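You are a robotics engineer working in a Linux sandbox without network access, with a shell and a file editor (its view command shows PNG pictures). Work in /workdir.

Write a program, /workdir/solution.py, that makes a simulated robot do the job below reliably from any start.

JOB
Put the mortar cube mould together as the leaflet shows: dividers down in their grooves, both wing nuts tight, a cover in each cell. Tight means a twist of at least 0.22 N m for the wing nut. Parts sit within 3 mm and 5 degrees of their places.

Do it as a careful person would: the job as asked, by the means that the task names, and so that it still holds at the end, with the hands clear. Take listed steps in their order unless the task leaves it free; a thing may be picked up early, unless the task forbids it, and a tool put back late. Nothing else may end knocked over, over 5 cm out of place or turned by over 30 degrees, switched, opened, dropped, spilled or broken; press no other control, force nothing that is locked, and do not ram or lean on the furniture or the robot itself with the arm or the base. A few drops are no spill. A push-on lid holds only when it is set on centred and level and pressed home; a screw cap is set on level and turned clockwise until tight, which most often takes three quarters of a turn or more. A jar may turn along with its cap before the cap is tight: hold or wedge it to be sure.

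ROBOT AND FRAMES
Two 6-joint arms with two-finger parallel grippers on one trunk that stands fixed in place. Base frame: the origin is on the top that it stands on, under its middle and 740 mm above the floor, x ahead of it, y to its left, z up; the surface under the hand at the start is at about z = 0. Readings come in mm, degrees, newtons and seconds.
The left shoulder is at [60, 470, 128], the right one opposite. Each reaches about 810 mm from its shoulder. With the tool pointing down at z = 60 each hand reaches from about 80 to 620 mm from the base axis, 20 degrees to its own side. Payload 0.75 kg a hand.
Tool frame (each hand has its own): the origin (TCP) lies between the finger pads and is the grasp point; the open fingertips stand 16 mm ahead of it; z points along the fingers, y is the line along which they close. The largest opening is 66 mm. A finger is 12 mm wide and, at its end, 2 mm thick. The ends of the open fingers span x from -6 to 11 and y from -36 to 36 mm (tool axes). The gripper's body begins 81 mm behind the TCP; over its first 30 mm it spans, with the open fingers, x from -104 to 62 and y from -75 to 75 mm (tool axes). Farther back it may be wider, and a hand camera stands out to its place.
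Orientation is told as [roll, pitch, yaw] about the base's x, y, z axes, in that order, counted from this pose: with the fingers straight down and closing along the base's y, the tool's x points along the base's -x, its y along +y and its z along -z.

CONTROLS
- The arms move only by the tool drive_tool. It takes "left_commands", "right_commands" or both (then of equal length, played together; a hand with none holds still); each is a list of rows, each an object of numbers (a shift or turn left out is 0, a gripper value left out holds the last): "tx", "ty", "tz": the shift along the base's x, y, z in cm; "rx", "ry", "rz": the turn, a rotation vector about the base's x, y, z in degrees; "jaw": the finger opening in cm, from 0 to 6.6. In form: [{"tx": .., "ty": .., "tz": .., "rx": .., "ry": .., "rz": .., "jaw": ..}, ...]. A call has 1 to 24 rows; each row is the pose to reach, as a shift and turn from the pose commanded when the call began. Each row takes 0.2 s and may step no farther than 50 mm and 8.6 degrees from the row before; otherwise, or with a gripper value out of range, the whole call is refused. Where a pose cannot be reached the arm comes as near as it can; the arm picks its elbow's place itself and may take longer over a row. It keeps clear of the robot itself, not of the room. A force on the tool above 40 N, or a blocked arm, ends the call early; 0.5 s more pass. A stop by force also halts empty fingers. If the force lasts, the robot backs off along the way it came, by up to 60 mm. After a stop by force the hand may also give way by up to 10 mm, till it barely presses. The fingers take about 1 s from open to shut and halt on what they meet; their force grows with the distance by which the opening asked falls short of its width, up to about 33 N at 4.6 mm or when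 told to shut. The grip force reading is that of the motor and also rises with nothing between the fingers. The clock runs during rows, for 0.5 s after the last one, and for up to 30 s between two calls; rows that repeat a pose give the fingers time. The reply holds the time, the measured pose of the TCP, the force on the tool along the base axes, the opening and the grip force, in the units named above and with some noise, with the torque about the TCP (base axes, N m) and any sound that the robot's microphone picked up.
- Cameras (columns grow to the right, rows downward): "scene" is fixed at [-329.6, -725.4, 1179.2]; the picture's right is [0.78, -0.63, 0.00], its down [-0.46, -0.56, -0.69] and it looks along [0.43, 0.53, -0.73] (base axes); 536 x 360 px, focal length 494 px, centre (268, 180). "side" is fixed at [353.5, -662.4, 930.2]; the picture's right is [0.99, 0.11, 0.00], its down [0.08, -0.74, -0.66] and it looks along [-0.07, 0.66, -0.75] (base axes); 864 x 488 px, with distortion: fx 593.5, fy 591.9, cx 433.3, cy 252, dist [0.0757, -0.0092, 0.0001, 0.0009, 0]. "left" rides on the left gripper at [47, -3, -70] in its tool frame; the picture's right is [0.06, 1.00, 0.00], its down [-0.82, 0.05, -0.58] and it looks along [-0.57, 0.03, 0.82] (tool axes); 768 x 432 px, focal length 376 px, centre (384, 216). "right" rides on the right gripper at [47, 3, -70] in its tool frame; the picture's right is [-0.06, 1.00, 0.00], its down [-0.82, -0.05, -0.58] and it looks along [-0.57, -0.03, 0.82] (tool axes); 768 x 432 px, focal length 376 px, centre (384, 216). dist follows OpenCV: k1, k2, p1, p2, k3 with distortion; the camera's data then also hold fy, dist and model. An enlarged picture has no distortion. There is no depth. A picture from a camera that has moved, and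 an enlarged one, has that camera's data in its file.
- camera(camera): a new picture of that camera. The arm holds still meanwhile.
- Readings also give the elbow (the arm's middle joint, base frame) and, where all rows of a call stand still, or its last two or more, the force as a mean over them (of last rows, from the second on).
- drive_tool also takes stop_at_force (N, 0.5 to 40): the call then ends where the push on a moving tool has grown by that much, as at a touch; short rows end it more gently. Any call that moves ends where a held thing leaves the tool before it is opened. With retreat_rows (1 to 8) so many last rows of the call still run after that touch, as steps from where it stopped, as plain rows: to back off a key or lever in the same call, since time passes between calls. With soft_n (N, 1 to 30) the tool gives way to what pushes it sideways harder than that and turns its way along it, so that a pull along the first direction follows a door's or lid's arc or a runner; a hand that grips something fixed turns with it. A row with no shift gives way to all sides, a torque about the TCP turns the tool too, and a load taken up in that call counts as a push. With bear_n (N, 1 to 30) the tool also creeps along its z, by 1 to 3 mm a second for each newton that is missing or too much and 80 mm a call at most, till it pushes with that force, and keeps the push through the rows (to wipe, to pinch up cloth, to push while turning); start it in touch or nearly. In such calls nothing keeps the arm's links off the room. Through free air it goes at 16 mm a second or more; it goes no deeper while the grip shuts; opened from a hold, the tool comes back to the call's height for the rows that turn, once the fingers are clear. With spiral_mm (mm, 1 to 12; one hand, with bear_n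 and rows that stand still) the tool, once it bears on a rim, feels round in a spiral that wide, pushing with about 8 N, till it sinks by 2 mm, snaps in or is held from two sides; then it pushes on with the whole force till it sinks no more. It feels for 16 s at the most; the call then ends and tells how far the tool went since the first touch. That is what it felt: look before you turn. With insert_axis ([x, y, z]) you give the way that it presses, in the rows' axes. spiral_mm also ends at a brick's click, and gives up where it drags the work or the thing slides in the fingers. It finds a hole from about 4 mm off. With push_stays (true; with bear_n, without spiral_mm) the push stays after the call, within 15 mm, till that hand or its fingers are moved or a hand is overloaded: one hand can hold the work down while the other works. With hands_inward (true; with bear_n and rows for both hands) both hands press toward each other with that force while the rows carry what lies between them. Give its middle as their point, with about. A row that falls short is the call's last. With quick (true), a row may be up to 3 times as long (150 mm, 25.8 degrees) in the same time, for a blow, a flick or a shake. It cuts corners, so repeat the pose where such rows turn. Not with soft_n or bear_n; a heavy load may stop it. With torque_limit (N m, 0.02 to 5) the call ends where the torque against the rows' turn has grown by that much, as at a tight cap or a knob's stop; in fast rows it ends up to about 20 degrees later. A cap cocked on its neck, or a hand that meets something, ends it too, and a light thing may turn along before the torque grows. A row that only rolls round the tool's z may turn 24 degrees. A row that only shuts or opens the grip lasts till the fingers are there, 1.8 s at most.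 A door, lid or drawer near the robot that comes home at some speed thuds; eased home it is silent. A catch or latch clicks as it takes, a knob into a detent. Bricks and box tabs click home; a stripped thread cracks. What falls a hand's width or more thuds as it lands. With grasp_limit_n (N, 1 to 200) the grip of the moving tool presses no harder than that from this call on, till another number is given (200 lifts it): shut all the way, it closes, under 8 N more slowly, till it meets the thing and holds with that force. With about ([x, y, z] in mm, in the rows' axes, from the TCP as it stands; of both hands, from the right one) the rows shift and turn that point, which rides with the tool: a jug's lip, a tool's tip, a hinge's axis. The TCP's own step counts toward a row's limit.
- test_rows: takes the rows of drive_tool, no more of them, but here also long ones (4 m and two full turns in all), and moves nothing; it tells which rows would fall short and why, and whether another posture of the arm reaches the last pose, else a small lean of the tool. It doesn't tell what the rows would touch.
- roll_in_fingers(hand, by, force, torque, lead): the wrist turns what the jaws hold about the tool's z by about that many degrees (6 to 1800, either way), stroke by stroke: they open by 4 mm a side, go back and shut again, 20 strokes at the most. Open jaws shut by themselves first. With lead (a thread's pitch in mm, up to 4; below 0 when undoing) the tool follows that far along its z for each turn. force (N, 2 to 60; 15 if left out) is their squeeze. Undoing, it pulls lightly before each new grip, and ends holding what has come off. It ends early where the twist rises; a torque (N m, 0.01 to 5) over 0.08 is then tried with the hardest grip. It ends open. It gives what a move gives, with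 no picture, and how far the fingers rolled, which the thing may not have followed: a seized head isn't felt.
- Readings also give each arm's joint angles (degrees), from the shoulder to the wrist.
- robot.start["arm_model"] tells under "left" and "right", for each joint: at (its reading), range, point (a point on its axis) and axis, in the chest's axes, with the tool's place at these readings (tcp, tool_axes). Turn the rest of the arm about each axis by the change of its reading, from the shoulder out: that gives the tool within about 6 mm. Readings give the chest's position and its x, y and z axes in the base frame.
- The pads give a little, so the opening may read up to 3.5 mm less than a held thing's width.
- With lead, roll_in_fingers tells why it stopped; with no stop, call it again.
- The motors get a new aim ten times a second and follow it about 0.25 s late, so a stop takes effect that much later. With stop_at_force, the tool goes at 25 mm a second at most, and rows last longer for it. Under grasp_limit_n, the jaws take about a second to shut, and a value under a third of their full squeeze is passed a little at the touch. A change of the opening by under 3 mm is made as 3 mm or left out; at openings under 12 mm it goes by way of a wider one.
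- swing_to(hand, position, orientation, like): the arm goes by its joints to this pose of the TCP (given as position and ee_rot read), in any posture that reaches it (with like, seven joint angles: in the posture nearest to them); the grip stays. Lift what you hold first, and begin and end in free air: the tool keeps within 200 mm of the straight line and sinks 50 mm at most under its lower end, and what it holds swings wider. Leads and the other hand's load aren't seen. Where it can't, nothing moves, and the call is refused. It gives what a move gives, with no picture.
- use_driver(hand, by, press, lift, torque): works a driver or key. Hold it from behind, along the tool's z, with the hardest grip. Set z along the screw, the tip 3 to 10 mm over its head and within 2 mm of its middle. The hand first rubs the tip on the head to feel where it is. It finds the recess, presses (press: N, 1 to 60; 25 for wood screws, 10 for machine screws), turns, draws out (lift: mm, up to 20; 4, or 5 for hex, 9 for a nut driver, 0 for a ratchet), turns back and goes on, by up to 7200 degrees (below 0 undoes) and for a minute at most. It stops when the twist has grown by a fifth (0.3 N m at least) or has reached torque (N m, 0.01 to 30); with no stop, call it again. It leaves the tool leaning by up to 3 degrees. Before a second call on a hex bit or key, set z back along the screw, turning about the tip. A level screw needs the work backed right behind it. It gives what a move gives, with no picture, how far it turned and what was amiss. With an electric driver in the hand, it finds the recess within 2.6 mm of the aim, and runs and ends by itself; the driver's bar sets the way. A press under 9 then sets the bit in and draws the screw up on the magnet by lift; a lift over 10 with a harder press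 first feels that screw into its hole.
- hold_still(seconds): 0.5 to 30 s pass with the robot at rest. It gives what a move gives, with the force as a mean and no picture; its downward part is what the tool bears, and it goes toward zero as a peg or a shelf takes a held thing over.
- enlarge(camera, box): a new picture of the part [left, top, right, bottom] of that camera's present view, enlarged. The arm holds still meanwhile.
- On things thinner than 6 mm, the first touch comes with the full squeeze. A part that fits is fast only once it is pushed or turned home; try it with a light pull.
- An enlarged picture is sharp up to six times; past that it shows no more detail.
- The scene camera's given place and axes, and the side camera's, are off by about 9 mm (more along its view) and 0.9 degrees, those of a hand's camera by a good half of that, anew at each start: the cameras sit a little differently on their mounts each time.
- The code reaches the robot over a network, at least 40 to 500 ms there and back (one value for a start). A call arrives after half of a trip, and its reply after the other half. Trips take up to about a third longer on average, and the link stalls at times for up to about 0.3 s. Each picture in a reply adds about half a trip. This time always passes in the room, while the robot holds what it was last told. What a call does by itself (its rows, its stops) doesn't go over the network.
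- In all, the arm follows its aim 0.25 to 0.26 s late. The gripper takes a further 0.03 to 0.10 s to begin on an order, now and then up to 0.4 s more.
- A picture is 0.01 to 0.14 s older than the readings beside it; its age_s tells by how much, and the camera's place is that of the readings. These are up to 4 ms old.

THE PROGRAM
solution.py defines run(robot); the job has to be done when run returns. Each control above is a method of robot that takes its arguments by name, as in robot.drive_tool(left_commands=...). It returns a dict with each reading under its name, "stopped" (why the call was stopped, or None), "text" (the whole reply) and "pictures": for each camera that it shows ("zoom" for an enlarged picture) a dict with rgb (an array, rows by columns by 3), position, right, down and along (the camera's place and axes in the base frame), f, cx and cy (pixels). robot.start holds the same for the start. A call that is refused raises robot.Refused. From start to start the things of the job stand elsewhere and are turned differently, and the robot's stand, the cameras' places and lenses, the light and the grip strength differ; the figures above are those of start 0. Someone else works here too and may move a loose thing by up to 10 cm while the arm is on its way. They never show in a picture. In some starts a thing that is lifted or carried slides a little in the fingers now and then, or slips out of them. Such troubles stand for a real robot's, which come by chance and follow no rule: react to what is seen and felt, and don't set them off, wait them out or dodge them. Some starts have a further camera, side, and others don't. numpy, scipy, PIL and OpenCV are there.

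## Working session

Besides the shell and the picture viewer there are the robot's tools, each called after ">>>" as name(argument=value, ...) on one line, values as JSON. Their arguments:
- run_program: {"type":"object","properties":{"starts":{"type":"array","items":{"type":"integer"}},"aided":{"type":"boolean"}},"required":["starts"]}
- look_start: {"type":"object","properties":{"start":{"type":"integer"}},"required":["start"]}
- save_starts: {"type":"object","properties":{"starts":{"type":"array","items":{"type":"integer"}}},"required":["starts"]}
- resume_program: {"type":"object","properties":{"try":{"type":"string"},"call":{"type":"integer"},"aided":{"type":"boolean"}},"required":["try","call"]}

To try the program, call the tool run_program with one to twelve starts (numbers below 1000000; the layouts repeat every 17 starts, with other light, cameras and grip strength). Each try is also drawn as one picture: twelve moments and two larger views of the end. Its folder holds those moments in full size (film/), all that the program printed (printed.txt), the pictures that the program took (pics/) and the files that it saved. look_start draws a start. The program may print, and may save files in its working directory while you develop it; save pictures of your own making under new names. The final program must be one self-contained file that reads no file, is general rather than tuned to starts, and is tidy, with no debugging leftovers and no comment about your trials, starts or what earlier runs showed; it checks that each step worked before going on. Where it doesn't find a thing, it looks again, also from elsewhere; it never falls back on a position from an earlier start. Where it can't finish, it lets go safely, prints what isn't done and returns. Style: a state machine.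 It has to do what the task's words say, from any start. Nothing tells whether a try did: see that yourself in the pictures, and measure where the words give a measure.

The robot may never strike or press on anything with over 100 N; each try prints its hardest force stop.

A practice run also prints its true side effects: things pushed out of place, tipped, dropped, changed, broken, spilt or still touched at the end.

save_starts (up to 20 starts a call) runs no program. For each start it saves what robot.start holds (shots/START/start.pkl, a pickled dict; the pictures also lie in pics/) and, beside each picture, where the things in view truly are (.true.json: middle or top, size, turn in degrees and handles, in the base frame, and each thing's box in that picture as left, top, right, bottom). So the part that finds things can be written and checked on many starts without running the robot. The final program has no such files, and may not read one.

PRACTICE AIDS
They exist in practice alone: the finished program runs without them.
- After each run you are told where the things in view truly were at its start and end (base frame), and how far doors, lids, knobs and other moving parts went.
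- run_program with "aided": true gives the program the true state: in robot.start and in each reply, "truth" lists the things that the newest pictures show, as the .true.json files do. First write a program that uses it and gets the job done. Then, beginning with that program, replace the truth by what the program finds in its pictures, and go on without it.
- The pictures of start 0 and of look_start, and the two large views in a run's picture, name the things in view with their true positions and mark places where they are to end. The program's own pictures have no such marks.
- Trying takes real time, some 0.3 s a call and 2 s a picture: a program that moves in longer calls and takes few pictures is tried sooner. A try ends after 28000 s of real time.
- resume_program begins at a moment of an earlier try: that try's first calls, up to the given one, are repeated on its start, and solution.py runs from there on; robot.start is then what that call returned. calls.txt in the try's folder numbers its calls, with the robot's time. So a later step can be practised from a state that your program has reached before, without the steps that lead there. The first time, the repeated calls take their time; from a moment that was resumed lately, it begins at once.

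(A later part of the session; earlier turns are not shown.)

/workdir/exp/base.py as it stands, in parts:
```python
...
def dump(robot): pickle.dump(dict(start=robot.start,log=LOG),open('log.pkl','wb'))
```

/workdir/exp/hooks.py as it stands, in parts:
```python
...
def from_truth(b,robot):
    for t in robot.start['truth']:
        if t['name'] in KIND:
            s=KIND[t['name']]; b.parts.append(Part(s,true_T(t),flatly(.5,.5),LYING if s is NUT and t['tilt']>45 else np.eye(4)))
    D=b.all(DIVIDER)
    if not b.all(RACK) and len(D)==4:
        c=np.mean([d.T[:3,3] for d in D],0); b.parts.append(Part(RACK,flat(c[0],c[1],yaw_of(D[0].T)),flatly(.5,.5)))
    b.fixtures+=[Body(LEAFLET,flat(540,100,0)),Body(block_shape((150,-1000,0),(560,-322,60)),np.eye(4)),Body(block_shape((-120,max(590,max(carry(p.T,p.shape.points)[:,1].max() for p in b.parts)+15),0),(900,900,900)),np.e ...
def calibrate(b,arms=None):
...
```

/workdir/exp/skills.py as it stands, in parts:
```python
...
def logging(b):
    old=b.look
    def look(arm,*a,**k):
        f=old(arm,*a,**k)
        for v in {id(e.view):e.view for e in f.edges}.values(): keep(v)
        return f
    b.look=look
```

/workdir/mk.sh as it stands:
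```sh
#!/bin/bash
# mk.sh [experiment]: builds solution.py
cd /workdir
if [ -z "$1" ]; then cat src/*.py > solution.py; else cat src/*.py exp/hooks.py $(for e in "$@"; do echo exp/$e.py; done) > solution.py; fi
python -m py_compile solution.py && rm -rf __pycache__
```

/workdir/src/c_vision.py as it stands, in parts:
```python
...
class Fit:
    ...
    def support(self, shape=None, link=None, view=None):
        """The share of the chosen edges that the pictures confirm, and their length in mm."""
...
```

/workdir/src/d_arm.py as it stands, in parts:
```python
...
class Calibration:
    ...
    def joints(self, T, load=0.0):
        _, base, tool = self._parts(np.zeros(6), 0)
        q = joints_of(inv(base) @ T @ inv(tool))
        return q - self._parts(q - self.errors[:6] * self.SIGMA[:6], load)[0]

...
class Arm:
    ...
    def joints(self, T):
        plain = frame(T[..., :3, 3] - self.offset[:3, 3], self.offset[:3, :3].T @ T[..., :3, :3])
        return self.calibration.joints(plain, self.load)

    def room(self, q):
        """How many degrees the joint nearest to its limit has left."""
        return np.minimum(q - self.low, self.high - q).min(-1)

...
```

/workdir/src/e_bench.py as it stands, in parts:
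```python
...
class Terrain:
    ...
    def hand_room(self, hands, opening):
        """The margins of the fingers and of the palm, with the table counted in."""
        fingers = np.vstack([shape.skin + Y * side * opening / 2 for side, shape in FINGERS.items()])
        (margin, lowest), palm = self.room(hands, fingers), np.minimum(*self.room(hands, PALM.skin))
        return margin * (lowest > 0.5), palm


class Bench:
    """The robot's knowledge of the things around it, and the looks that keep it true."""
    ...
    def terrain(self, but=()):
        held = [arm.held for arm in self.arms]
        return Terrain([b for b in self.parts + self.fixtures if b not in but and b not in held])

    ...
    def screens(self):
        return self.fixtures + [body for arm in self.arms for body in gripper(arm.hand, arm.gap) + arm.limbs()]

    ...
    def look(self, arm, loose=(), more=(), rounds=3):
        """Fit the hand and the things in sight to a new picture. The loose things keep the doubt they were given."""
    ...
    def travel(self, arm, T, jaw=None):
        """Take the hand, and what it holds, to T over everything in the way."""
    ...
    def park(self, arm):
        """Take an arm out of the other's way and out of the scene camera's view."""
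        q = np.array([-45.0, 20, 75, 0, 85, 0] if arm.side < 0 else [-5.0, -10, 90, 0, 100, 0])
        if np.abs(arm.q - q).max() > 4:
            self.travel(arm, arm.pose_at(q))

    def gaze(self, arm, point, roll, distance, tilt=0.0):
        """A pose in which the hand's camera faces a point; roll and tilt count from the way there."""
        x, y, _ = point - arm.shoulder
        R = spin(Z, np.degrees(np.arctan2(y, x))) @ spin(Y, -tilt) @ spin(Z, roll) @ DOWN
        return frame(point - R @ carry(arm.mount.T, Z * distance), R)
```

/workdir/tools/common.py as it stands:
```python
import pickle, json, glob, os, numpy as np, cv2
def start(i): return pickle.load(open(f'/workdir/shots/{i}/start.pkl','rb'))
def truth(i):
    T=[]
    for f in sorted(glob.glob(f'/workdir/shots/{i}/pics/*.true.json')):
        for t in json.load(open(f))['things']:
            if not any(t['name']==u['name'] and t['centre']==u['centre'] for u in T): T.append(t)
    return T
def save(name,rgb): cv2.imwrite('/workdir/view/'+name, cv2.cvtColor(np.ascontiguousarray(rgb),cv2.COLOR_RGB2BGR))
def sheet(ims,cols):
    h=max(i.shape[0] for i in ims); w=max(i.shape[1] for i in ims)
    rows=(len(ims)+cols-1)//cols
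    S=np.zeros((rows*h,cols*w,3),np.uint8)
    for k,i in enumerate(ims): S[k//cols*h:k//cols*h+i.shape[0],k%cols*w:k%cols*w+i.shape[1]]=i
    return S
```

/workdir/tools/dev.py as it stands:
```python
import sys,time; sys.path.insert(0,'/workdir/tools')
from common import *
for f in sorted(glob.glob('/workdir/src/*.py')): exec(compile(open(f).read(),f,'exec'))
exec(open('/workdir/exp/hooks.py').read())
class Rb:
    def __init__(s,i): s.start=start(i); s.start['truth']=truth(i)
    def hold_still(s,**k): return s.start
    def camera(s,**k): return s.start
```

View /workdir/view/a.png

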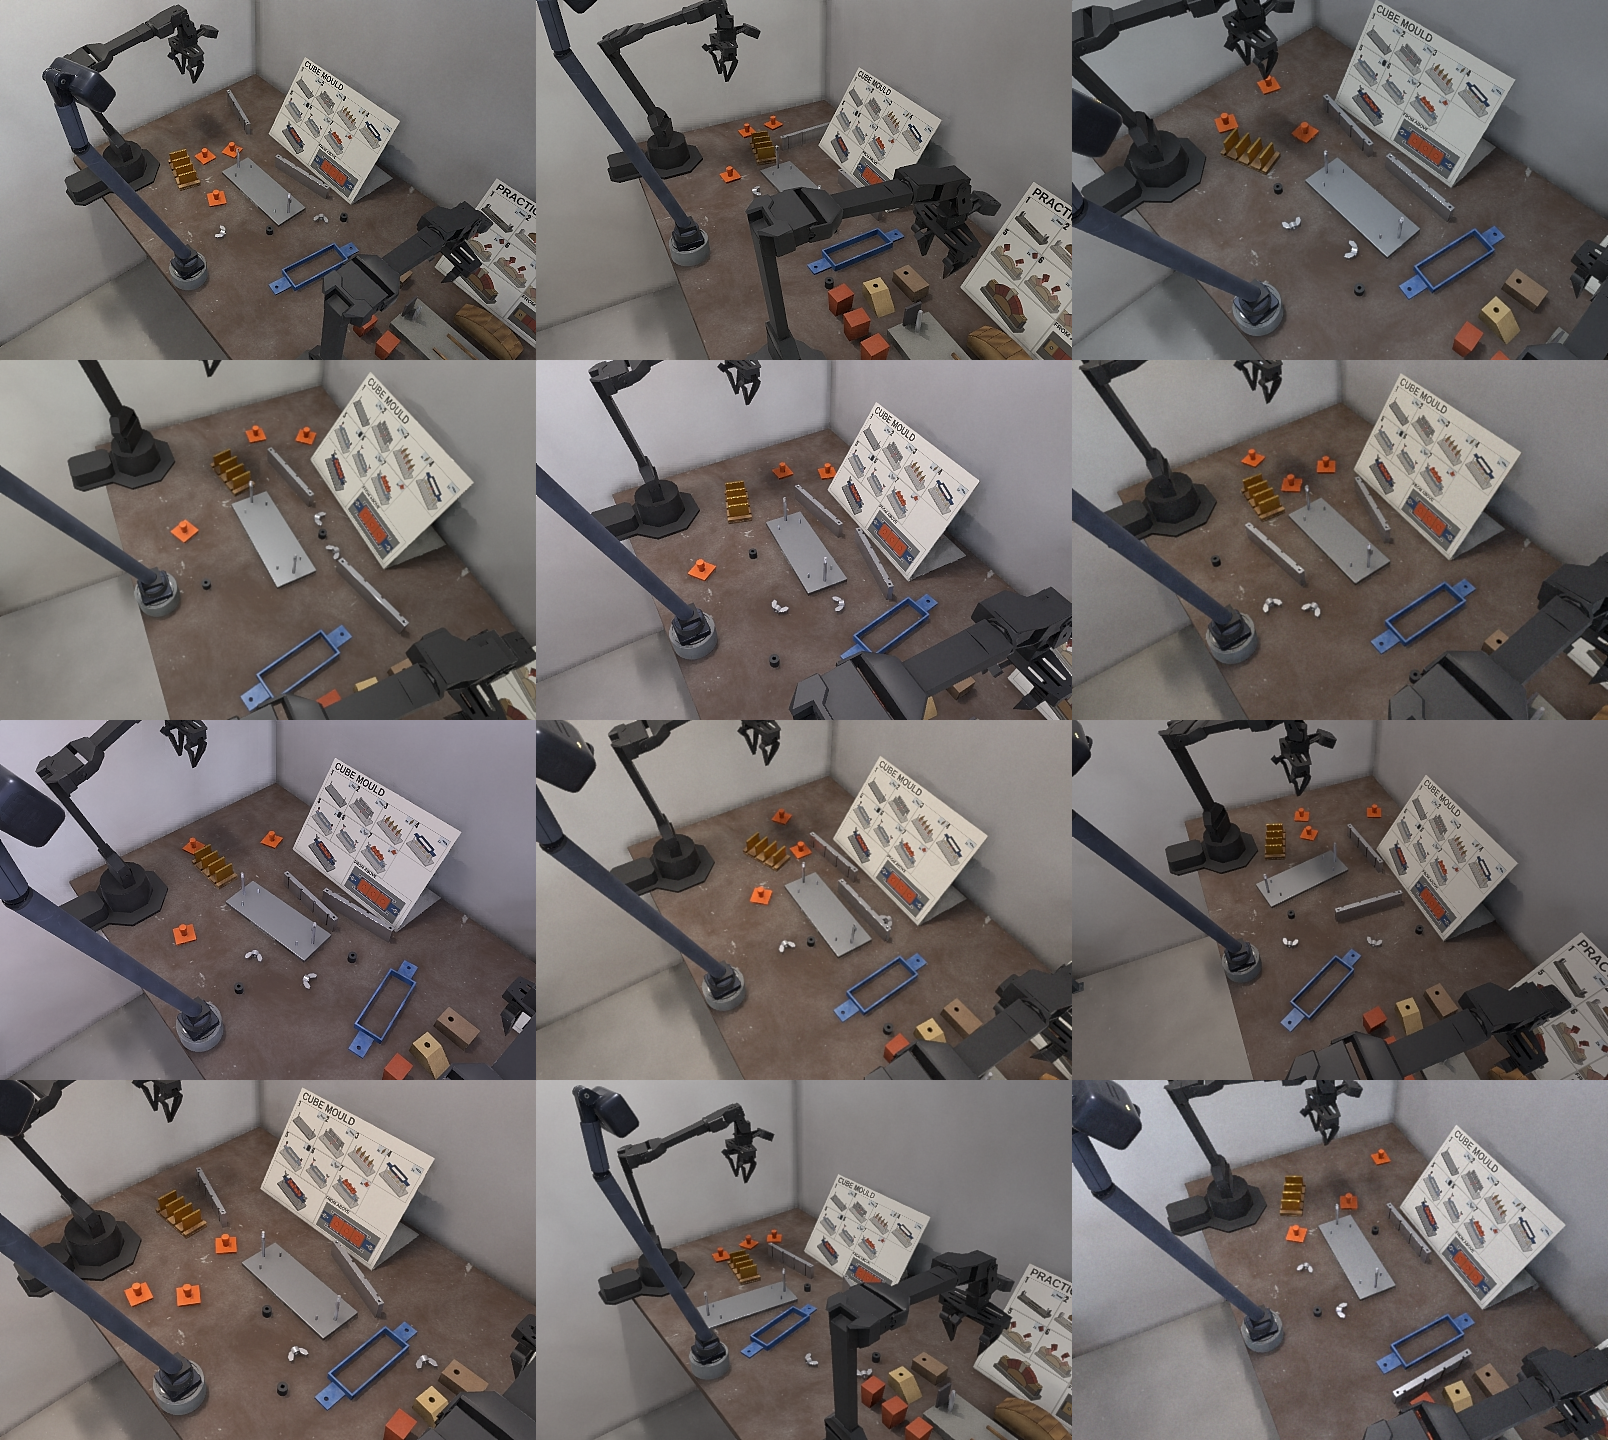

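```bash
cd /workdir; cat > exp/e16.py <<'E'
def mosaic(robot,scene):
    h,w=scene['rgb'].shape[:2]
    return [robot.enlarge(camera='scene',box=[i*w/3,j*h/3,(i+1)*w/3,(j+1)*h/3])['pictures']['zoom'] for j in range(3) for i in range(3)]
def run(robot):
    b=Bench(robot); D=dict(truth=list(robot.start['truth']))
    b.park(b.arms[1]); r=robot.camera(camera='scene')
    for t in r['truth']:
        if not any(u['centre']==t['centre'] for u in D['truth']): D['truth'].append(t)
    robot.start['truth']=D['truth']; from_truth(b,robot)
    D['scene']=r['pictures']['scene']; D['tiles']=mosaic(robot,D['scene']); D['screens']=[(x.shape.name,x.T) for x in b.screens()]; D['reply']={k:v for k,v in r.items() if k!='pictures'}
    logging(b)
    try:
        calibrate(b)
        for y in (420,200,0,-200):
            for x in (200,420) if y in (420,0) else (420,200):
                arm=b.arms[y<100]
                if y==0 and x==200: b.park(b.arms[0])
                for tilt in (-20,0,20,35):
                    T=b.gaze(arm,np.array([x,y,0.]),0,330,tilt)
                    if arm.room(arm.joints(T))>3 and min(b.terrain().hand_room(T,66))>=24: break
                else: print('none',x,y); continue
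                b.travel(arm,T); f=b.look(arm); print(x,y,tilt,np.array(f.support()))
    finally:
        D['log']=LOG; pickle.dump(D,open('data.pkl','wb'))
E
./mk.sh skills e16
```

```text
(no output)
```

>>> run_program(starts=[34,35], aided=true)

```text
start 34: the program ran to its end; ended at 134 s after 74 calls; force stops 0; side effects: none; picture: runs/026_start34/film.png
truly, at the start (base frame, mm): mould plate middle [352.0, 115.0, 49.0], turned -90.0 degrees; mould wall middle [521.0, 466.0, 25.0], turned -107.0 degrees; mould wall middle [478.0, 70.0, 25.0], turned 98.0 degrees; divider middle [217.0, 392.0, 31.0], turned -107.0 degrees; divider middle [206.0, 357.0, 31.0], turned -107.0 degrees; divider middle [196.0, 323.0, 31.0], turned -107.0 degrees; divider middle [186.0, 288.0, 31.0], turned -107.0 degrees; filling collar middle [284.0, -204.0, 10.0], turned -9.0 degrees; spacer middle [266.0, -26.0, 10.0], turned 116.0 degrees; spacer middle [472.0, -130.0, 10.0], turned -40.0 degrees; cell cover middle [217.0, 177.0, 20.0], turned -115.0 degrees; cell cover middle [298.0, 357.0, 20.0], turned 1.0 degrees; cell cover middle [387.0, 325.0, 20.0], turned 111.0 degrees; wing nut middle [151.0, 59.0, 9.0], turned -149.0 degrees; wing nut middle [416.0, -89.0, 9.0], turned -52.0 degrees; pier brick middle [438.0, -359.0, 17.0], turned 93.0 degrees
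truly, at the end (base frame, mm): mould plate middle [352.0, 115.0, 49.0], turned -90.0 degrees; mould wall middle [521.0, 466.0, 25.0], turned -107.0 degrees; mould wall middle [478.0, 70.0, 25.0], turned 98.0 degrees; divider middle [217.0, 392.0, 31.0], turned -107.0 degrees; divider middle [206.0, 357.0, 31.0], turned -107.0 degrees; divider middle [196.0, 323.0, 31.0], turned -107.0 degrees; divider middle [186.0, 288.0, 31.0], turned -107.0 degrees; filling collar middle [284.0, -204.0, 10.0], turned -9.0 degrees; spacer middle [266.0, -26.0, 10.0], turned 116.0 degrees; spacer middle [472.0, -130.0, 10.0], turned -40.0 degrees; cell cover middle [217.0, 177.0, 20.0], turned -115.0 degrees; cell cover middle [298.0, 357.0, 20.0], turned 1.0 degrees; cell cover middle [387.0, 325.0, 20.0], turned 111.0 degrees; wing nut middle [151.0, 59.0, 9.0], turned -149.0 degrees; wing nut middle [416.0, -89.0, 9.0], turned -52.0 degrees; arch brick middle [257.0, -340.0, 28.0], turned -84.0 degrees
left mount [ 0.45  6.88  8.06  0.28  0.72 -0.21] [0.18 0.19 0.12 0.15 0.12 0.05] [  0.97 552.1 ]
skip
left miss [-0.36  1.39  3.27  0.3   0.3   0.13] fix [-3.19 -1.28 -1.06  0.61 -2.36  0.86] [   0.76 5978.62] 0.9s
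left miss [ 1.31  0.45 -1.04 -0.44  0.28  0.03] fix [-0.79  0.39  1.29 -0.07 -0.02  0.03] [   0.84 4641.25] 0.8s
left miss [-0.04 -0.59 -0.36 -0.01 -0.08  0.03] fix [-1.04  0.37  0.21 -0.02 -0.02  0.04] [   0.82 2811.52] 0.7s
left miss [-0.32  2.08 -0.93  0.09  0.05  0.28] fix [-0.13  0.35 -0.27 -0.11  0.12  0.03] [   0.77 2677.36] 0.6s
left miss [ 1.52  1.31  0.55  0.22 -0.09 -0.29] fix [-0.23  0.38  0.25 -0.02 -0.07  0.04] [   0.83 3683.92] 0.7s
left miss [-1.26 -0.09  1.64  0.02  0.16 -0.24] fix [-0.01 -0.93 -1.   -0.08  0.12 -0.09] [   0.66 3517.65] 0.8s
right mount [-1.96 -4.75 -1.03 -0.02 -0.18 -0.15] [0.24 0.23 0.14 0.17 0.14 0.07] [  0.98 555.31]
right miss [-1.02  2.1   3.71  0.1   0.4   0.15] fix [ 2.87  4.78 -1.41 -4.53  0.26  5.73] [   0.89 4023.59] 0.6s
right miss [ 0.56 -2.14 -3.97 -0.27 -0.4  -0.2 ] fix [ 5.2  -0.65  1.09  0.29 -0.42 -0.03] [   0.87 3954.72] 0.7s
right miss [-0.42  2.02 -1.07  0.26  0.16  0.14] fix [ 0.05  0.6   0.38  0.1  -0.    0.17] [   0.83 3548.74] 0.7s
right miss [ 1.98  0.38  3.28  0.04  0.21 -0.06] fix [ 1.29  0.04  0.34 -0.1  -0.24 -0.02] [   0.75 4690.87] 0.8s
right miss [0.53 0.2  0.9  0.08 0.18 0.13] fix [-1.34  0.65 -0.28 -0.04  0.06  0.07] [   0.87 2233.04] 0.6s
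skip
right miss [ 0.51 -0.31 -0.74  0.17  0.06 -0.14] fix [-0.31 -0.01 -0.64  0.05  0.15 -0.06] [   0.95 1898.41] 0.5s
none 200 420
420 420 -20 [   0.7  2560.94]
420 200 -20 [   0.78 3100.08]
200 200 -20 [   0.75 3308.32]
none 200 0
420 0 0 [   0.86 3178.01]
420 -200 -20 [   0.86 2424.81]
200 -200 -20 [   0.83 2379.29]

start 35: the program ran to its end; ended at 136 s after 75 calls; force stops 0; side effects: none; picture: runs/026_start35/film.png
truly, at the start (base frame, mm): mould plate middle [369.0, 120.0, 49.0], turned -86.0 degrees; mould wall middle [531.0, 373.0, 25.0], turned 4.0 degrees; mould wall middle [511.0, -5.0, 25.0], turned 92.0 degrees; divider middle [370.0, 424.0, 31.0], turned -101.0 degrees; divider middle [363.0, 389.0, 31.0], turned -101.0 degrees; divider middle [356.0, 354.0, 31.0], turned -101.0 degrees; divider middle [349.0, 318.0, 31.0], turned -101.0 degrees; filling collar middle [392.0, -194.0, 10.0], turned 3.0 degrees; spacer middle [376.0, -92.0, 10.0], turned 32.0 degrees; spacer middle [268.0, -266.0, 10.0], turned -82.0 degrees; cell cover middle [359.0, 523.0, 20.0], turned 94.0 degrees; cell cover middle [209.0, 281.0, 20.0], turned 94.0 degrees; cell cover middle [467.0, 533.0, 20.0], turned 17.0 degrees; wing nut middle [254.0, -29.0, 9.0], turned 92.0 degrees; wing nut middle [252.0, 167.0, 9.0], turned 74.0 degrees; pier brick middle [438.0, -359.0, 17.0], turned 93.0 degrees
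truly, at the end (base frame, mm): mould plate middle [369.0, 120.0, 49.0], turned -86.0 degrees; mould wall middle [531.0, 373.0, 25.0], turned 4.0 degrees; mould wall middle [511.0, -5.0, 25.0], turned 92.0 degrees; divider middle [370.0, 424.0, 31.0], turned -101.0 degrees; divider middle [363.0, 389.0, 31.0], turned -101.0 degrees; divider middle [356.0, 354.0, 31.0], turned -101.0 degrees; divider middle [349.0, 318.0, 31.0], turned -101.0 degrees; filling collar middle [392.0, -194.0, 10.0], turned 3.0 degrees; spacer middle [376.0, -92.0, 10.0], turned 32.0 degrees; spacer middle [268.0, -266.0, 10.0], turned -82.0 degrees; cell cover middle [359.0, 523.0, 20.0], turned 94.0 degrees; cell cover middle [209.0, 281.0, 20.0], turned 94.0 degrees; cell cover middle [467.0, 533.0, 20.0], turned 17.0 degrees; wing nut middle [254.0, -29.0, 9.0], turned 92.0 degrees; wing nut middle [252.0, 167.0, 9.0], turned 74.0 degrees; arch brick middle [257.0, -340.0, 28.0], turned -84.0 degrees
left mount [-1.53  1.63  2.21 -0.02  0.35  0.19] [0.21 0.21 0.13 0.16 0.13 0.06] [  0.97 537.54]
skip
left miss [-1.03  0.68  0.88  0.    0.1  -0.03] fix [-0.28 -0.81 -1.81  2.68 -1.59  0.1 ] [   0.8 4536.2] 0.8s
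left miss [ 0.5   1.63 -0.39 -0.22  0.26  0.18] fix [ 0.48  2.76 -1.99  0.39 -0.48  0.04] [   0.86 4138.26] 0.8s
left miss [ 1.23  0.76  0.27 -0.12  0.16 -0.23] fix [ 0.21 -0.73 -0.68 -0.43  0.2  -0.21] [   0.85 2952.27] 0.8s
left miss [ 0.23  0.68 -1.1   0.12 -0.11 -0.06] fix [-0.11 -0.76  1.09 -0.13 -0.3   0.03] [   0.76 3423.66] 0.7s
left miss [ 0.11 -0.2   0.05  0.16 -0.28  0.23] fix [-0.79 -0.02  0.64  0.   -0.24  0.12] [   0.8  3052.11] 0.7s
left miss [ 0.37  0.28  0.8  -0.    0.23 -0.18] fix [ 0.22 -0.07 -0.39  0.17  0.01 -0.03] [   0.71 3614.1 ] 0.8s
right mount [  2.9   -0.08 -10.08   0.57   0.02   0.49] [0.28 0.27 0.16 0.17 0.15 0.07] [  0.98 496.46]
right miss [ 0.09  0.13  0.31 -0.1  -0.    0.15] fix [-0.14  6.29 -1.67 -2.82 -1.99  1.18] [   0.9 3759.4] 0.6s
right miss [ 0.14 -0.69 -1.71 -0.16 -0.05 -0.16] fix [ 0.94  2.21  4.94  0.29 -0.41  0.16] [   0.9  3927.45] 0.7s
skip
right miss [-1.46 -0.7   0.16  0.31 -0.    0.06] fix [-0.52  0.06 -2.32  0.65  0.02 -0.04] [   0.76 3985.49] 0.7s
right miss [ 0.49  0.42  2.23 -0.27  0.2  -0.03] fix [-0.3  -0.73  0.73 -0.37 -0.15  0.06] [   0.87 2068.05] 0.6s
right miss [-0.78 -0.78 -1.85  0.45 -0.1   0.04] fix [-1.14  0.07 -0.47 -0.04  0.07  0.13] [   0.88 3444.2 ] 0.7s
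right miss [ 1.49 -1.45  0.97 -0.33 -0.09 -0.13] fix [-1.04  0.07 -0.12 -0.02  0.23 -0.02] [   0.95 1691.58] 0.6s
none 200 420
420 420 -20 [   0.79 3373.6 ]
420 200 -20 [   0.84 3366.93]
200 200 -20 [   0.82 2867.7 ]
none 200 0
420 0 0 [   0.86 3279.35]
420 -200 -20 [   0.84 3079.88]
200 -200 -20 [   0.82 1553.74]
```

```bash
cd /workdir; sed -i 's/^def run(robot):/def run(robot):\n    import sys; sys.stdout=open("out.txt","w")/' exp/e16.py; ./mk.sh skills e16
```

```text
(no output)
```

>>> run_program(starts=[36,38,39,41,42,44,45,48,49,50], aided=true)

```text
start 36: the program ran to its end; ended at 148 s after 76 calls; force stops 0; side effects: none; picture: runs/027_start36/film.png
truly, at the start (base frame, mm): mould plate middle [345.0, 42.0, 49.0], turned 88.0 degrees; mould wall middle [493.0, 240.0, 25.0], turned -100.0 degrees; mould wall middle [475.0, -25.0, 25.0], turned 87.0 degrees; divider middle [231.0, 402.0, 31.0], turned -71.0 degrees; divider middle [243.0, 368.0, 31.0], turned -71.0 degrees; divider middle [255.0, 334.0, 31.0], turned -71.0 degrees; divider middle [267.0, 300.0, 31.0], turned -71.0 degrees; filling collar middle [391.0, -209.0, 10.0], turned 169.0 degrees; spacer middle [230.0, 215.0, 10.0], turned 120.0 degrees; spacer middle [186.0, -112.0, 10.0], turned -54.0 degrees; cell cover middle [403.0, 310.0, 20.0], turned 8.0 degrees; cell cover middle [269.0, 485.0, 20.0], turned -111.0 degrees; cell cover middle [448.0, 521.0, 20.0], turned -17.0 degrees; wing nut middle [242.0, -32.0, 9.0], turned -150.0 degrees; wing nut middle [189.0, 114.0, 9.0], turned 159.0 degrees; pier brick middle [438.0, -359.0, 17.0], turned 93.0 degrees
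truly, at the end (base frame, mm): mould plate middle [345.0, 42.0, 49.0], turned 88.0 degrees; mould wall middle [493.0, 240.0, 25.0], turned -100.0 degrees; mould wall middle [475.0, -25.0, 25.0], turned 87.0 degrees; divider middle [231.0, 402.0, 31.0], turned -71.0 degrees; divider middle [243.0, 368.0, 31.0], turned -71.0 degrees; divider middle [255.0, 334.0, 31.0], turned -71.0 degrees; divider middle [267.0, 300.0, 31.0], turned -71.0 degrees; filling collar middle [391.0, -209.0, 10.0], turned 169.0 degrees; spacer middle [230.0, 215.0, 10.0], turned 120.0 degrees; spacer middle [186.0, -112.0, 10.0], turned -54.0 degrees; cell cover middle [403.0, 310.0, 20.0], turned 8.0 degrees; cell cover middle [269.0, 485.0, 20.0], turned -111.0 degrees; cell cover middle [448.0, 521.0, 20.0], turned -17.0 degrees; wing nut middle [242.0, -32.0, 9.0], turned -150.0 degrees; wing nut middle [189.0, 114.0, 9.0], turned 159.0 degrees; arch brick middle [257.0, -340.0, 28.0], turned -84.0 degrees

start 38: the program ran to its end; ended at 164 s after 76 calls; force stops 0; side effects: none; picture: runs/027_start38/film.png
truly, at the start (base frame, mm): mould plate middle [352.0, 124.0, 49.0], turned -94.0 degrees; mould wall middle [457.0, 232.0, 25.0], turned 96.0 degrees; mould wall middle [477.0, -16.0, 25.0], turned 78.0 degrees; divider middle [285.0, 439.0, 31.0], turned -107.0 degrees; divider middle [274.0, 404.0, 31.0], turned -107.0 degrees; divider middle [264.0, 370.0, 31.0], turned -107.0 degrees; divider middle [253.0, 336.0, 31.0], turned -107.0 degrees; filling collar middle [407.0, -195.0, 10.0], turned 9.0 degrees; spacer middle [225.0, 178.0, 10.0], turned 157.0 degrees; spacer middle [132.0, -141.0, 10.0], turned 23.0 degrees; cell cover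 middle [589.0, 396.0, 20.0], turned 163.0 degrees; cell cover middle [85.0, 191.0, 20.0], turned 125.0 degrees; cell cover middle [464.0, 473.0, 20.0], turned -90.0 degrees; wing nut middle [336.0, -78.0, 9.0], turned -112.0 degrees; wing nut middle [205.0, -16.0, 9.0], turned 116.0 degrees; pier brick middle [438.0, -359.0, 17.0], turned 93.0 degrees
truly, at the end (base frame, mm): mould plate middle [352.0, 124.0, 49.0], turned -94.0 degrees; mould wall middle [457.0, 232.0, 25.0], turned 96.0 degrees; mould wall middle [477.0, -16.0, 25.0], turned 78.0 degrees; divider middle [285.0, 439.0, 31.0], turned -107.0 degrees; divider middle [274.0, 404.0, 31.0], turned -107.0 degrees; divider middle [264.0, 370.0, 31.0], turned -107.0 degrees; divider middle [253.0, 336.0, 31.0], turned -107.0 degrees; filling collar middle [407.0, -195.0, 10.0], turned 9.0 degrees; spacer middle [225.0, 178.0, 10.0], turned 157.0 degrees; spacer middle [132.0, -141.0, 10.0], turned 23.0 degrees; cell cover middle [589.0, 396.0, 20.0], turned 163.0 degrees; cell cover middle [85.0, 191.0, 20.0], turned 125.0 degrees; cell cover middle [464.0, 473.0, 20.0], turned -90.0 degrees; wing nut middle [336.0, -78.0, 9.0], turned -112.0 degrees; wing nut middle [205.0, -16.0, 9.0], turned 116.0 degrees; arch brick middle [257.0, -340.0, 28.0], turned -84.0 degrees

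start 39: the program ran to its end; ended at 139 s after 76 calls; force stops 0; side effects: none; picture: runs/027_start39/film.png
truly, at the start (base frame, mm): mould plate middle [350.0, 113.0, 49.0], turned -88.0 degrees; mould wall middle [476.0, 132.0, 25.0], turned 74.0 degrees; mould wall middle [189.0, 149.0, 25.0], turned 98.0 degrees; divider middle [269.0, 404.0, 31.0], turned -94.0 degrees; divider middle [266.0, 368.0, 31.0], turned -94.0 degrees; divider middle [264.0, 332.0, 31.0], turned -94.0 degrees; divider middle [261.0, 297.0, 31.0], turned -94.0 degrees; filling collar middle [377.0, -190.0, 10.0], turned 0.0 degrees; spacer middle [65.0, 225.0, 10.0], turned 165.0 degrees; spacer middle [256.0, -289.0, 10.0], turned -63.0 degrees; cell cover middle [365.0, 359.0, 20.0], turned 50.0 degrees; cell cover middle [333.0, 531.0, 20.0], turned 25.0 degrees; cell cover middle [492.0, 368.0, 20.0], turned 143.0 degrees; wing nut middle [111.0, 33.0, 9.0], turned -1.0 degrees; wing nut middle [180.0, -32.0, 9.0], turned -66.0 degrees; pier brick middle [438.0, -359.0, 17.0], turned 93.0 degrees
truly, at the end (base frame, mm): mould plate middle [350.0, 113.0, 49.0], turned -88.0 degrees; mould wall middle [476.0, 132.0, 25.0], turned 74.0 degrees; mould wall middle [189.0, 149.0, 25.0], turned 98.0 degrees; divider middle [269.0, 404.0, 31.0], turned -94.0 degrees; divider middle [266.0, 368.0, 31.0], turned -94.0 degrees; divider middle [264.0, 332.0, 31.0], turned -94.0 degrees; divider middle [261.0, 297.0, 31.0], turned -94.0 degrees; filling collar middle [377.0, -190.0, 10.0], turned 0.0 degrees; spacer middle [65.0, 225.0, 10.0], turned 165.0 degrees; spacer middle [256.0, -289.0, 10.0], turned -63.0 degrees; cell cover middle [365.0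, 359.0, 20.0], turned 50.0 degrees; cell cover middle [333.0, 531.0, 20.0], turned 25.0 degrees; cell cover middle [492.0, 368.0, 20.0], turned 143.0 degrees; wing nut middle [111.0, 33.0, 9.0], turned -1.0 degrees; wing nut middle [180.0, -32.0, 9.0], turned -66.0 degrees; arch brick middle [257.0, -340.0, 28.0], turned -84.0 degrees

start 41: the program ran to its end; ended at 139 s after 76 calls; force stops 0; side effects: none; picture: runs/027_start41/film.png
truly, at the start (base frame, mm): mould plate middle [349.0, 77.0, 49.0], turned -91.0 degrees; mould wall middle [482.0, 240.0, 25.0], turned -84.0 degrees; mould wall middle [436.0, 21.0, 25.0], turned 92.0 degrees; divider middle [297.0, 420.0, 31.0], turned -68.0 degrees; divider middle [310.0, 387.0, 31.0], turned -68.0 degrees; divider middle [324.0, 354.0, 31.0], turned -68.0 degrees; divider middle [337.0, 320.0, 31.0], turned -68.0 degrees; filling collar middle [341.0, -190.0, 10.0], turned 4.0 degrees; spacer middle [258.0, 12.0, 10.0], turned -58.0 degrees; spacer middle [279.0, -287.0, 10.0], turned 119.0 degrees; cell cover middle [451.0, 507.0, 20.0], turned 124.0 degrees; cell cover middle [420.0, 329.0, 20.0], turned 88.0 degrees; cell cover middle [220.0, 224.0, 20.0], turned 136.0 degrees; wing nut middle [478.0, -38.0, 9.0], turned -87.0 degrees; wing nut middle [194.0, 35.0, 9.0], turned -4.0 degrees; pier brick middle [438.0, -359.0, 17.0], turned 93.0 degrees
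truly, at the end (base frame, mm): mould plate middle [349.0, 77.0, 49.0], turned -91.0 degrees; mould wall middle [482.0, 240.0, 25.0], turned -84.0 degrees; mould wall middle [436.0, 21.0, 25.0], turned 92.0 degrees; divider middle [297.0, 420.0, 31.0], turned -68.0 degrees; divider middle [310.0, 387.0, 31.0], turned -68.0 degrees; divider middle [324.0, 354.0, 31.0], turned -68.0 degrees; divider middle [337.0, 320.0, 31.0], turned -68.0 degrees; filling collar middle [341.0, -190.0, 10.0], turned 4.0 degrees; spacer middle [258.0, 12.0, 10.0], turned -58.0 degrees; spacer middle [279.0, -287.0, 10.0], turned 119.0 degrees; cell cover middle [451.0, 507.0, 20.0], turned 124.0 degrees; cell cover middle [420.0, 329.0, 20.0], turned 88.0 degrees; cell cover middle [220.0, 224.0, 20.0], turned 136.0 degrees; wing nut middle [478.0, -38.0, 9.0], turned -87.0 degrees; wing nut middle [194.0, 35.0, 9.0], turned -4.0 degrees; arch brick middle [257.0, -340.0, 28.0], turned -84.0 degrees

start 42: the program ran to its end; ended at 114 s after 63 calls; force stops 0; side effects: none; picture: runs/027_start42/film.png
truly, at the start (base frame, mm): mould plate middle [263.0, 241.0, 49.0], turned -170.0 degrees; mould wall middle [502.0, 276.0, 25.0], turned -84.0 degrees; mould wall middle [404.0, 39.0, 25.0], turned 177.0 degrees; divider middle [244.0, 481.0, 31.0], turned -109.0 degrees; divider middle [232.0, 446.0, 31.0], turned -109.0 degrees; divider middle [221.0, 412.0, 31.0], turned -109.0 degrees; divider middle [209.0, 378.0, 31.0], turned -109.0 degrees; filling collar middle [179.0, -147.0, 10.0], turned -154.0 degrees; spacer middle [178.0, 111.0, 10.0], turned 111.0 degrees; spacer middle [508.0, -91.0, 10.0], turned -169.0 degrees; cell cover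 middle [366.0, 541.0, 20.0], turned -115.0 degrees; cell cover middle [632.0, 453.0, 20.0], turned -25.0 degrees; cell cover middle [356.0, 433.0, 20.0], turned 50.0 degrees; wing nut middle [142.0, 17.0, 9.0], turned 149.0 degrees; wing nut middle [366.0, -76.0, 9.0], turned 139.0 degrees; arch slab middle [362.0, -575.0, 45.0], turned -90.0 degrees
truly, at the end (base frame, mm): mould plate middle [263.0, 241.0, 49.0], turned -170.0 degrees; mould wall middle [502.0, 276.0, 25.0], turned -84.0 degrees; mould wall middle [404.0, 39.0, 25.0], turned 177.0 degrees; divider middle [244.0, 481.0, 31.0], turned -109.0 degrees; divider middle [232.0, 446.0, 31.0], turned -109.0 degrees; divider middle [221.0, 412.0, 31.0], turned -109.0 degrees; divider middle [209.0, 378.0, 31.0], turned -109.0 degrees; filling collar middle [179.0, -147.0, 10.0], turned -154.0 degrees; spacer middle [178.0, 111.0, 10.0], turned 111.0 degrees; spacer middle [508.0, -91.0, 10.0], turned -169.0 degrees; cell cover middle [366.0, 541.0, 20.0], turned -115.0 degrees; cell cover middle [632.0, 453.0, 20.0], turned -25.0 degrees; cell cover middle [356.0, 433.0, 20.0], turned 50.0 degrees; wing nut middle [142.0, 17.0, 9.0], turned 149.0 degrees; wing nut middle [366.0, -76.0, 9.0], turned 139.0 degrees; arch brick middle [257.0, -290.0, 28.0], turned -84.0 degrees

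start 44: the program ran to its end; ended at 120 s after 68 calls; force stops 0; side effects: none; picture: runs/027_start44/film.png
truly, at the start (base frame, mm): mould plate middle [212.0, 165.0, 49.0], turned 173.0 degrees; mould wall middle [449.0, 276.0, 25.0], turned -82.0 degrees; mould wall middle [480.0, -36.0, 25.0], turned 71.0 degrees; divider middle [310.0, 391.0, 31.0], turned -101.0 degrees; divider middle [303.0, 356.0, 31.0], turned -101.0 degrees; divider middle [296.0, 320.0, 31.0], turned -101.0 degrees; divider middle [289.0, 285.0, 31.0], turned -101.0 degrees; filling collar middle [230.0, 10.0, 10.0], turned -167.0 degrees; spacer middle [411.0, 126.0, 10.0], turned 7.0 degrees; spacer middle [362.0, -243.0, 10.0], turned 44.0 degrees; cell cover middle [408.0, 485.0, 20.0], turned 113.0 degrees; cell cover middle [283.0, 468.0, 20.0], turned 78.0 degrees; cell cover middle [508.0, 465.0, 20.0], turned 144.0 degrees; wing nut middle [217.0, -146.0, 9.0], turned 84.0 degrees; wing nut middle [298.0, -265.0, 9.0], turned 147.0 degrees; pier brick middle [438.0, -359.0, 17.0], turned 93.0 degrees
truly, at the end (base frame, mm): mould plate middle [212.0, 165.0, 49.0], turned 173.0 degrees; mould wall middle [449.0, 276.0, 25.0], turned -82.0 degrees; mould wall middle [480.0, -36.0, 25.0], turned 71.0 degrees; divider middle [310.0, 391.0, 31.0], turned -101.0 degrees; divider middle [303.0, 356.0, 31.0], turned -101.0 degrees; divider middle [296.0, 320.0, 31.0], turned -101.0 degrees; divider middle [289.0, 285.0, 31.0], turned -101.0 degrees; filling collar middle [230.0, 10.0, 10.0], turned -167.0 degrees; spacer middle [411.0, 126.0, 10.0], turned 7.0 degrees; spacer middle [362.0, -243.0, 10.0], turned 44.0 degrees; cell cover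 middle [408.0, 485.0, 20.0], turned 113.0 degrees; cell cover middle [283.0, 468.0, 20.0], turned 78.0 degrees; cell cover middle [508.0, 465.0, 20.0], turned 144.0 degrees; wing nut middle [217.0, -146.0, 9.0], turned 84.0 degrees; wing nut middle [298.0, -265.0, 9.0], turned 147.0 degrees; arch brick middle [257.0, -340.0, 28.0], turned -84.0 degrees

start 45: the program ran to its end; ended at 133 s after 73 calls; force stops 0; side effects: none; picture: runs/027_start45/film.png
truly, at the start (base frame, mm): mould plate middle [324.0, 127.0, 49.0], turned -91.0 degrees; mould wall middle [496.0, 126.0, 25.0], turned -87.0 degrees; mould wall middle [319.0, -285.0, 25.0], turned 4.0 degrees; divider middle [271.0, 463.0, 31.0], turned -117.0 degrees; divider middle [255.0, 431.0, 31.0], turned -117.0 degrees; divider middle [238.0, 399.0, 31.0], turned -117.0 degrees; divider middle [222.0, 367.0, 31.0], turned -117.0 degrees; filling collar middle [365.0, -198.0, 10.0], turned 4.0 degrees; spacer middle [421.0, 183.0, 10.0], turned -98.0 degrees; spacer middle [149.0, -2.0, 10.0], turned -8.0 degrees; cell cover middle [598.0, 472.0, 20.0], turned 84.0 degrees; cell cover middle [402.0, 325.0, 20.0], turned 156.0 degrees; cell cover middle [200.0, 271.0, 20.0], turned -36.0 degrees; wing nut middle [176.0, 144.0, 9.0], turned -39.0 degrees; wing nut middle [208.0, -24.0, 9.0], turned 55.0 degrees; pier brick middle [438.0, -359.0, 17.0], turned 93.0 degrees
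truly, at the end (base frame, mm): mould plate middle [324.0, 127.0, 49.0], turned -91.0 degrees; mould wall middle [496.0, 126.0, 25.0], turned -87.0 degrees; mould wall middle [319.0, -285.0, 25.0], turned 4.0 degrees; divider middle [271.0, 463.0, 31.0], turned -117.0 degrees; divider middle [255.0, 431.0, 31.0], turned -117.0 degrees; divider middle [238.0, 399.0, 31.0], turned -117.0 degrees; divider middle [222.0, 367.0, 31.0], turned -117.0 degrees; filling collar middle [365.0, -198.0, 10.0], turned 4.0 degrees; spacer middle [421.0, 183.0, 10.0], turned -98.0 degrees; spacer middle [149.0, -2.0, 10.0], turned -8.0 degrees; cell cover middle [598.0, 472.0, 20.0], turned 84.0 degrees; cell cover middle [402.0, 325.0, 20.0], turned 156.0 degrees; cell cover middle [200.0, 271.0, 20.0], turned -36.0 degrees; wing nut middle [176.0, 144.0, 9.0], turned -39.0 degrees; wing nut middle [208.0, -24.0, 9.0], turned 55.0 degrees; arch brick middle [257.0, -340.0, 28.0], turned -84.0 degrees

start 48: the program ran to its end; ended at 143 s after 70 calls; force stops 0; side effects: none; picture: runs/027_start48/film.png
truly, at the start (base frame, mm): mould plate middle [213.0, 44.0, 49.0], turned 1.0 degrees; mould wall middle [447.0, 239.0, 25.0], turned -95.0 degrees; mould wall middle [468.0, -4.0, 25.0], turned -90.0 degrees; divider middle [344.0, 286.0, 31.0], turned -112.0 degrees; divider middle [331.0, 252.0, 31.0], turned -112.0 degrees; divider middle [317.0, 219.0, 31.0], turned -112.0 degrees; divider middle [304.0, 186.0, 31.0], turned -112.0 degrees; filling collar middle [289.0, -236.0, 10.0], turned 11.0 degrees; spacer middle [144.0, 202.0, 10.0], turned 150.0 degrees; spacer middle [397.0, -35.0, 10.0], turned 90.0 degrees; cell cover middle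 [243.0, 447.0, 20.0], turned -150.0 degrees; cell cover middle [416.0, 573.0, 20.0], turned -38.0 degrees; cell cover middle [419.0, 414.0, 20.0], turned -128.0 degrees; wing nut middle [225.0, -53.0, 9.0], turned -2.0 degrees; wing nut middle [493.0, 221.0, 9.0], turned -94.0 degrees; pier brick middle [438.0, -359.0, 17.0], turned 93.0 degrees
truly, at the end (base frame, mm): mould plate middle [213.0, 44.0, 49.0], turned 1.0 degrees; mould wall middle [447.0, 239.0, 25.0], turned -95.0 degrees; mould wall middle [468.0, -4.0, 25.0], turned -90.0 degrees; divider middle [344.0, 286.0, 31.0], turned -112.0 degrees; divider middle [331.0, 252.0, 31.0], turned -112.0 degrees; divider middle [317.0, 219.0, 31.0], turned -112.0 degrees; divider middle [304.0, 186.0, 31.0], turned -112.0 degrees; filling collar middle [289.0, -236.0, 10.0], turned 11.0 degrees; spacer middle [144.0, 202.0, 10.0], turned 150.0 degrees; spacer middle [397.0, -35.0, 10.0], turned 90.0 degrees; cell cover middle [243.0, 447.0, 20.0], turned -150.0 degrees; cell cover middle [416.0, 573.0, 20.0], turned -38.0 degrees; cell cover middle [419.0, 414.0, 20.0], turned -128.0 degrees; wing nut middle [225.0, -53.0, 9.0], turned -2.0 degrees; wing nut middle [493.0, 221.0, 9.0], turned -94.0 degrees; arch brick middle [257.0, -340.0, 28.0], turned -84.0 degrees

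start 49: the program ran to its end; ended at 155 s after 77 calls; force stops 0; side effects: none; picture: runs/027_start49/film.png
truly, at the start (base frame, mm): mould plate middle [359.0, 66.0, 49.0], turned -88.0 degrees; mould wall middle [486.0, 204.0, 25.0], turned -80.0 degrees; mould wall middle [453.0, -59.0, 25.0], turned 91.0 degrees; divider middle [324.0, 372.0, 31.0], turned -61.0 degrees; divider middle [342.0, 341.0, 31.0], turned -61.0 degrees; divider middle [360.0, 309.0, 31.0], turned -61.0 degrees; divider middle [377.0, 278.0, 31.0], turned -61.0 degrees; filling collar middle [353.0, -240.0, 10.0], turned 5.0 degrees; spacer middle [226.0, -30.0, 10.0], turned 153.0 degrees; spacer middle [502.0, -125.0, 10.0], turned -53.0 degrees; cell cover middle [276.0, 460.0, 20.0], turned 66.0 degrees; cell cover middle [221.0, 364.0, 20.0], turned -179.0 degrees; cell cover middle [408.0, 498.0, 20.0], turned 98.0 degrees; wing nut middle [131.0, -122.0, 9.0], turned -145.0 degrees; wing nut middle [196.0, -117.0, 9.0], turned -138.0 degrees; pier brick middle [438.0, -409.0, 17.0], turned 93.0 degrees
truly, at the end (base frame, mm): mould plate middle [359.0, 66.0, 49.0], turned -88.0 degrees; mould wall middle [486.0, 204.0, 25.0], turned -80.0 degrees; mould wall middle [453.0, -59.0, 25.0], turned 91.0 degrees; divider middle [324.0, 372.0, 31.0], turned -61.0 degrees; divider middle [342.0, 341.0, 31.0], turned -61.0 degrees; divider middle [360.0, 309.0, 31.0], turned -61.0 degrees; divider middle [377.0, 278.0, 31.0], turned -61.0 degrees; filling collar middle [353.0, -240.0, 10.0], turned 5.0 degrees; spacer middle [226.0, -30.0, 10.0], turned 153.0 degrees; spacer middle [502.0, -125.0, 10.0], turned -53.0 degrees; cell cover middle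 [276.0, 460.0, 20.0], turned 66.0 degrees; cell cover middle [221.0, 364.0, 20.0], turned -179.0 degrees; cell cover middle [408.0, 498.0, 20.0], turned 98.0 degrees; wing nut middle [131.0, -122.0, 9.0], turned -145.0 degrees; wing nut middle [196.0, -117.0, 9.0], turned -138.0 degrees; arch brick middle [257.0, -390.0, 28.0], turned -84.0 degrees

start 50: the program ran to its end; ended at 129 s after 70 calls; force stops 0; side effects: none; picture: runs/027_start50/film.png
truly, at the start (base frame, mm): mould plate middle [308.0, 121.0, 49.0], turned -95.0 degrees; mould wall middle [133.0, 233.0, 25.0], turned -112.0 degrees; mould wall middle [488.0, -25.0, 25.0], turned 102.0 degrees; divider middle [283.0, 419.0, 31.0], turned -94.0 degrees; divider middle [280.0, 383.0, 31.0], turned -94.0 degrees; divider middle [278.0, 347.0, 31.0], turned -94.0 degrees; divider middle [276.0, 311.0, 31.0], turned -94.0 degrees; filling collar middle [447.0, -240.0, 10.0], turned 11.0 degrees; spacer middle [499.0, 162.0, 10.0], turned 18.0 degrees; spacer middle [170.0, -77.0, 10.0], turned -47.0 degrees; cell cover middle [380.0, 342.0, 20.0], turned 60.0 degrees; cell cover middle [615.0, 441.0, 20.0], turned -13.0 degrees; cell cover middle [406.0, 456.0, 20.0], turned -121.0 degrees; wing nut middle [412.0, -41.0, 9.0], turned -109.0 degrees; wing nut middle [170.0, 29.0, 9.0], turned 43.0 degrees; pier brick middle [438.0, -359.0, 17.0], turned 93.0 degrees
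truly, at the end (base frame, mm): mould plate middle [308.0, 121.0, 49.0], turned -95.0 degrees; mould wall middle [133.0, 233.0, 25.0], turned -112.0 degrees; mould wall middle [488.0, -25.0, 25.0], turned 102.0 degrees; divider middle [283.0, 419.0, 31.0], turned -94.0 degrees; divider middle [280.0, 383.0, 31.0], turned -94.0 degrees; divider middle [278.0, 347.0, 31.0], turned -94.0 degrees; divider middle [276.0, 311.0, 31.0], turned -94.0 degrees; filling collar middle [447.0, -240.0, 10.0], turned 11.0 degrees; spacer middle [499.0, 162.0, 10.0], turned 18.0 degrees; spacer middle [170.0, -77.0, 10.0], turned -47.0 degrees; cell cover middle [380.0, 342.0, 20.0], turned 60.0 degrees; cell cover middle [615.0, 441.0, 20.0], turned -13.0 degrees; cell cover middle [406.0, 456.0, 20.0], turned -121.0 degrees; wing nut middle [412.0, -41.0, 9.0], turned -109.0 degrees; wing nut middle [170.0, 29.0, 9.0], turned 43.0 degrees; arch brick middle [257.0, -340.0, 28.0], turned -84.0 degrees
```

```bash
cd /workdir; cd tools; cat > data.py <<'E'
from dev import *
FILES=sorted(glob.glob('/workdir/runs/02[67]_start*/data.pkl'))
def load(k): return pickle.load(open(FILES[k],'rb'))
def stitched(D):
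    t=D['tiles']; rgb=np.vstack([np.hstack([x['rgb'] for x in t[j:j+3]]) for j in (0,3,6)])
    return {**t[0],'rgb':rgb}
E
python - <<'E'
from data import *
D=load(6)
for t in D['tiles']: print(t['rgb'].shape,t['f'],t['cx'],t['cy'],t['rgb'].mean((0,1)))
print(D['scene']['f'],D['scene']['cx'],D['scene']['cy'],D['scene'].keys())
save('a.png',stitched(D)['rgb'])
E
```

```text
(360, 536, 3) 1317.1 803.9 539.9 [124.47 126.64 129.39]
(360, 536, 3) 1317.4 268.0 540.0 [119.93 116.97 117.65]
(360, 536, 3) 1317.1 -267.9 539.9 [132.28 135.38 140.27]
(360, 536, 3) 1317.1 803.9 180.0 [89.68 88.51 90.76]
(360, 536, 3) 1317.4 268.0 180.0 [95.28 90.46 90.49]
(360, 536, 3) 1317.1 -267.9 180.0 [104.66 103.66 105.22]
(360, 536, 3) 1317.1 803.9 -179.9 [107.75 108.95 112.79]
(360, 536, 3) 1317.4 268.0 -180.0 [87.33 78.61 79.51]
(360, 536, 3) 1317.1 -267.9 -179.9 [94.03 87.07 82.36]
439.1 268.0 180.0 dict_keys(['position', 'right', 'down', 'along', 'f', 'cx', 'cy', 'age_s', 'rgb'])
```

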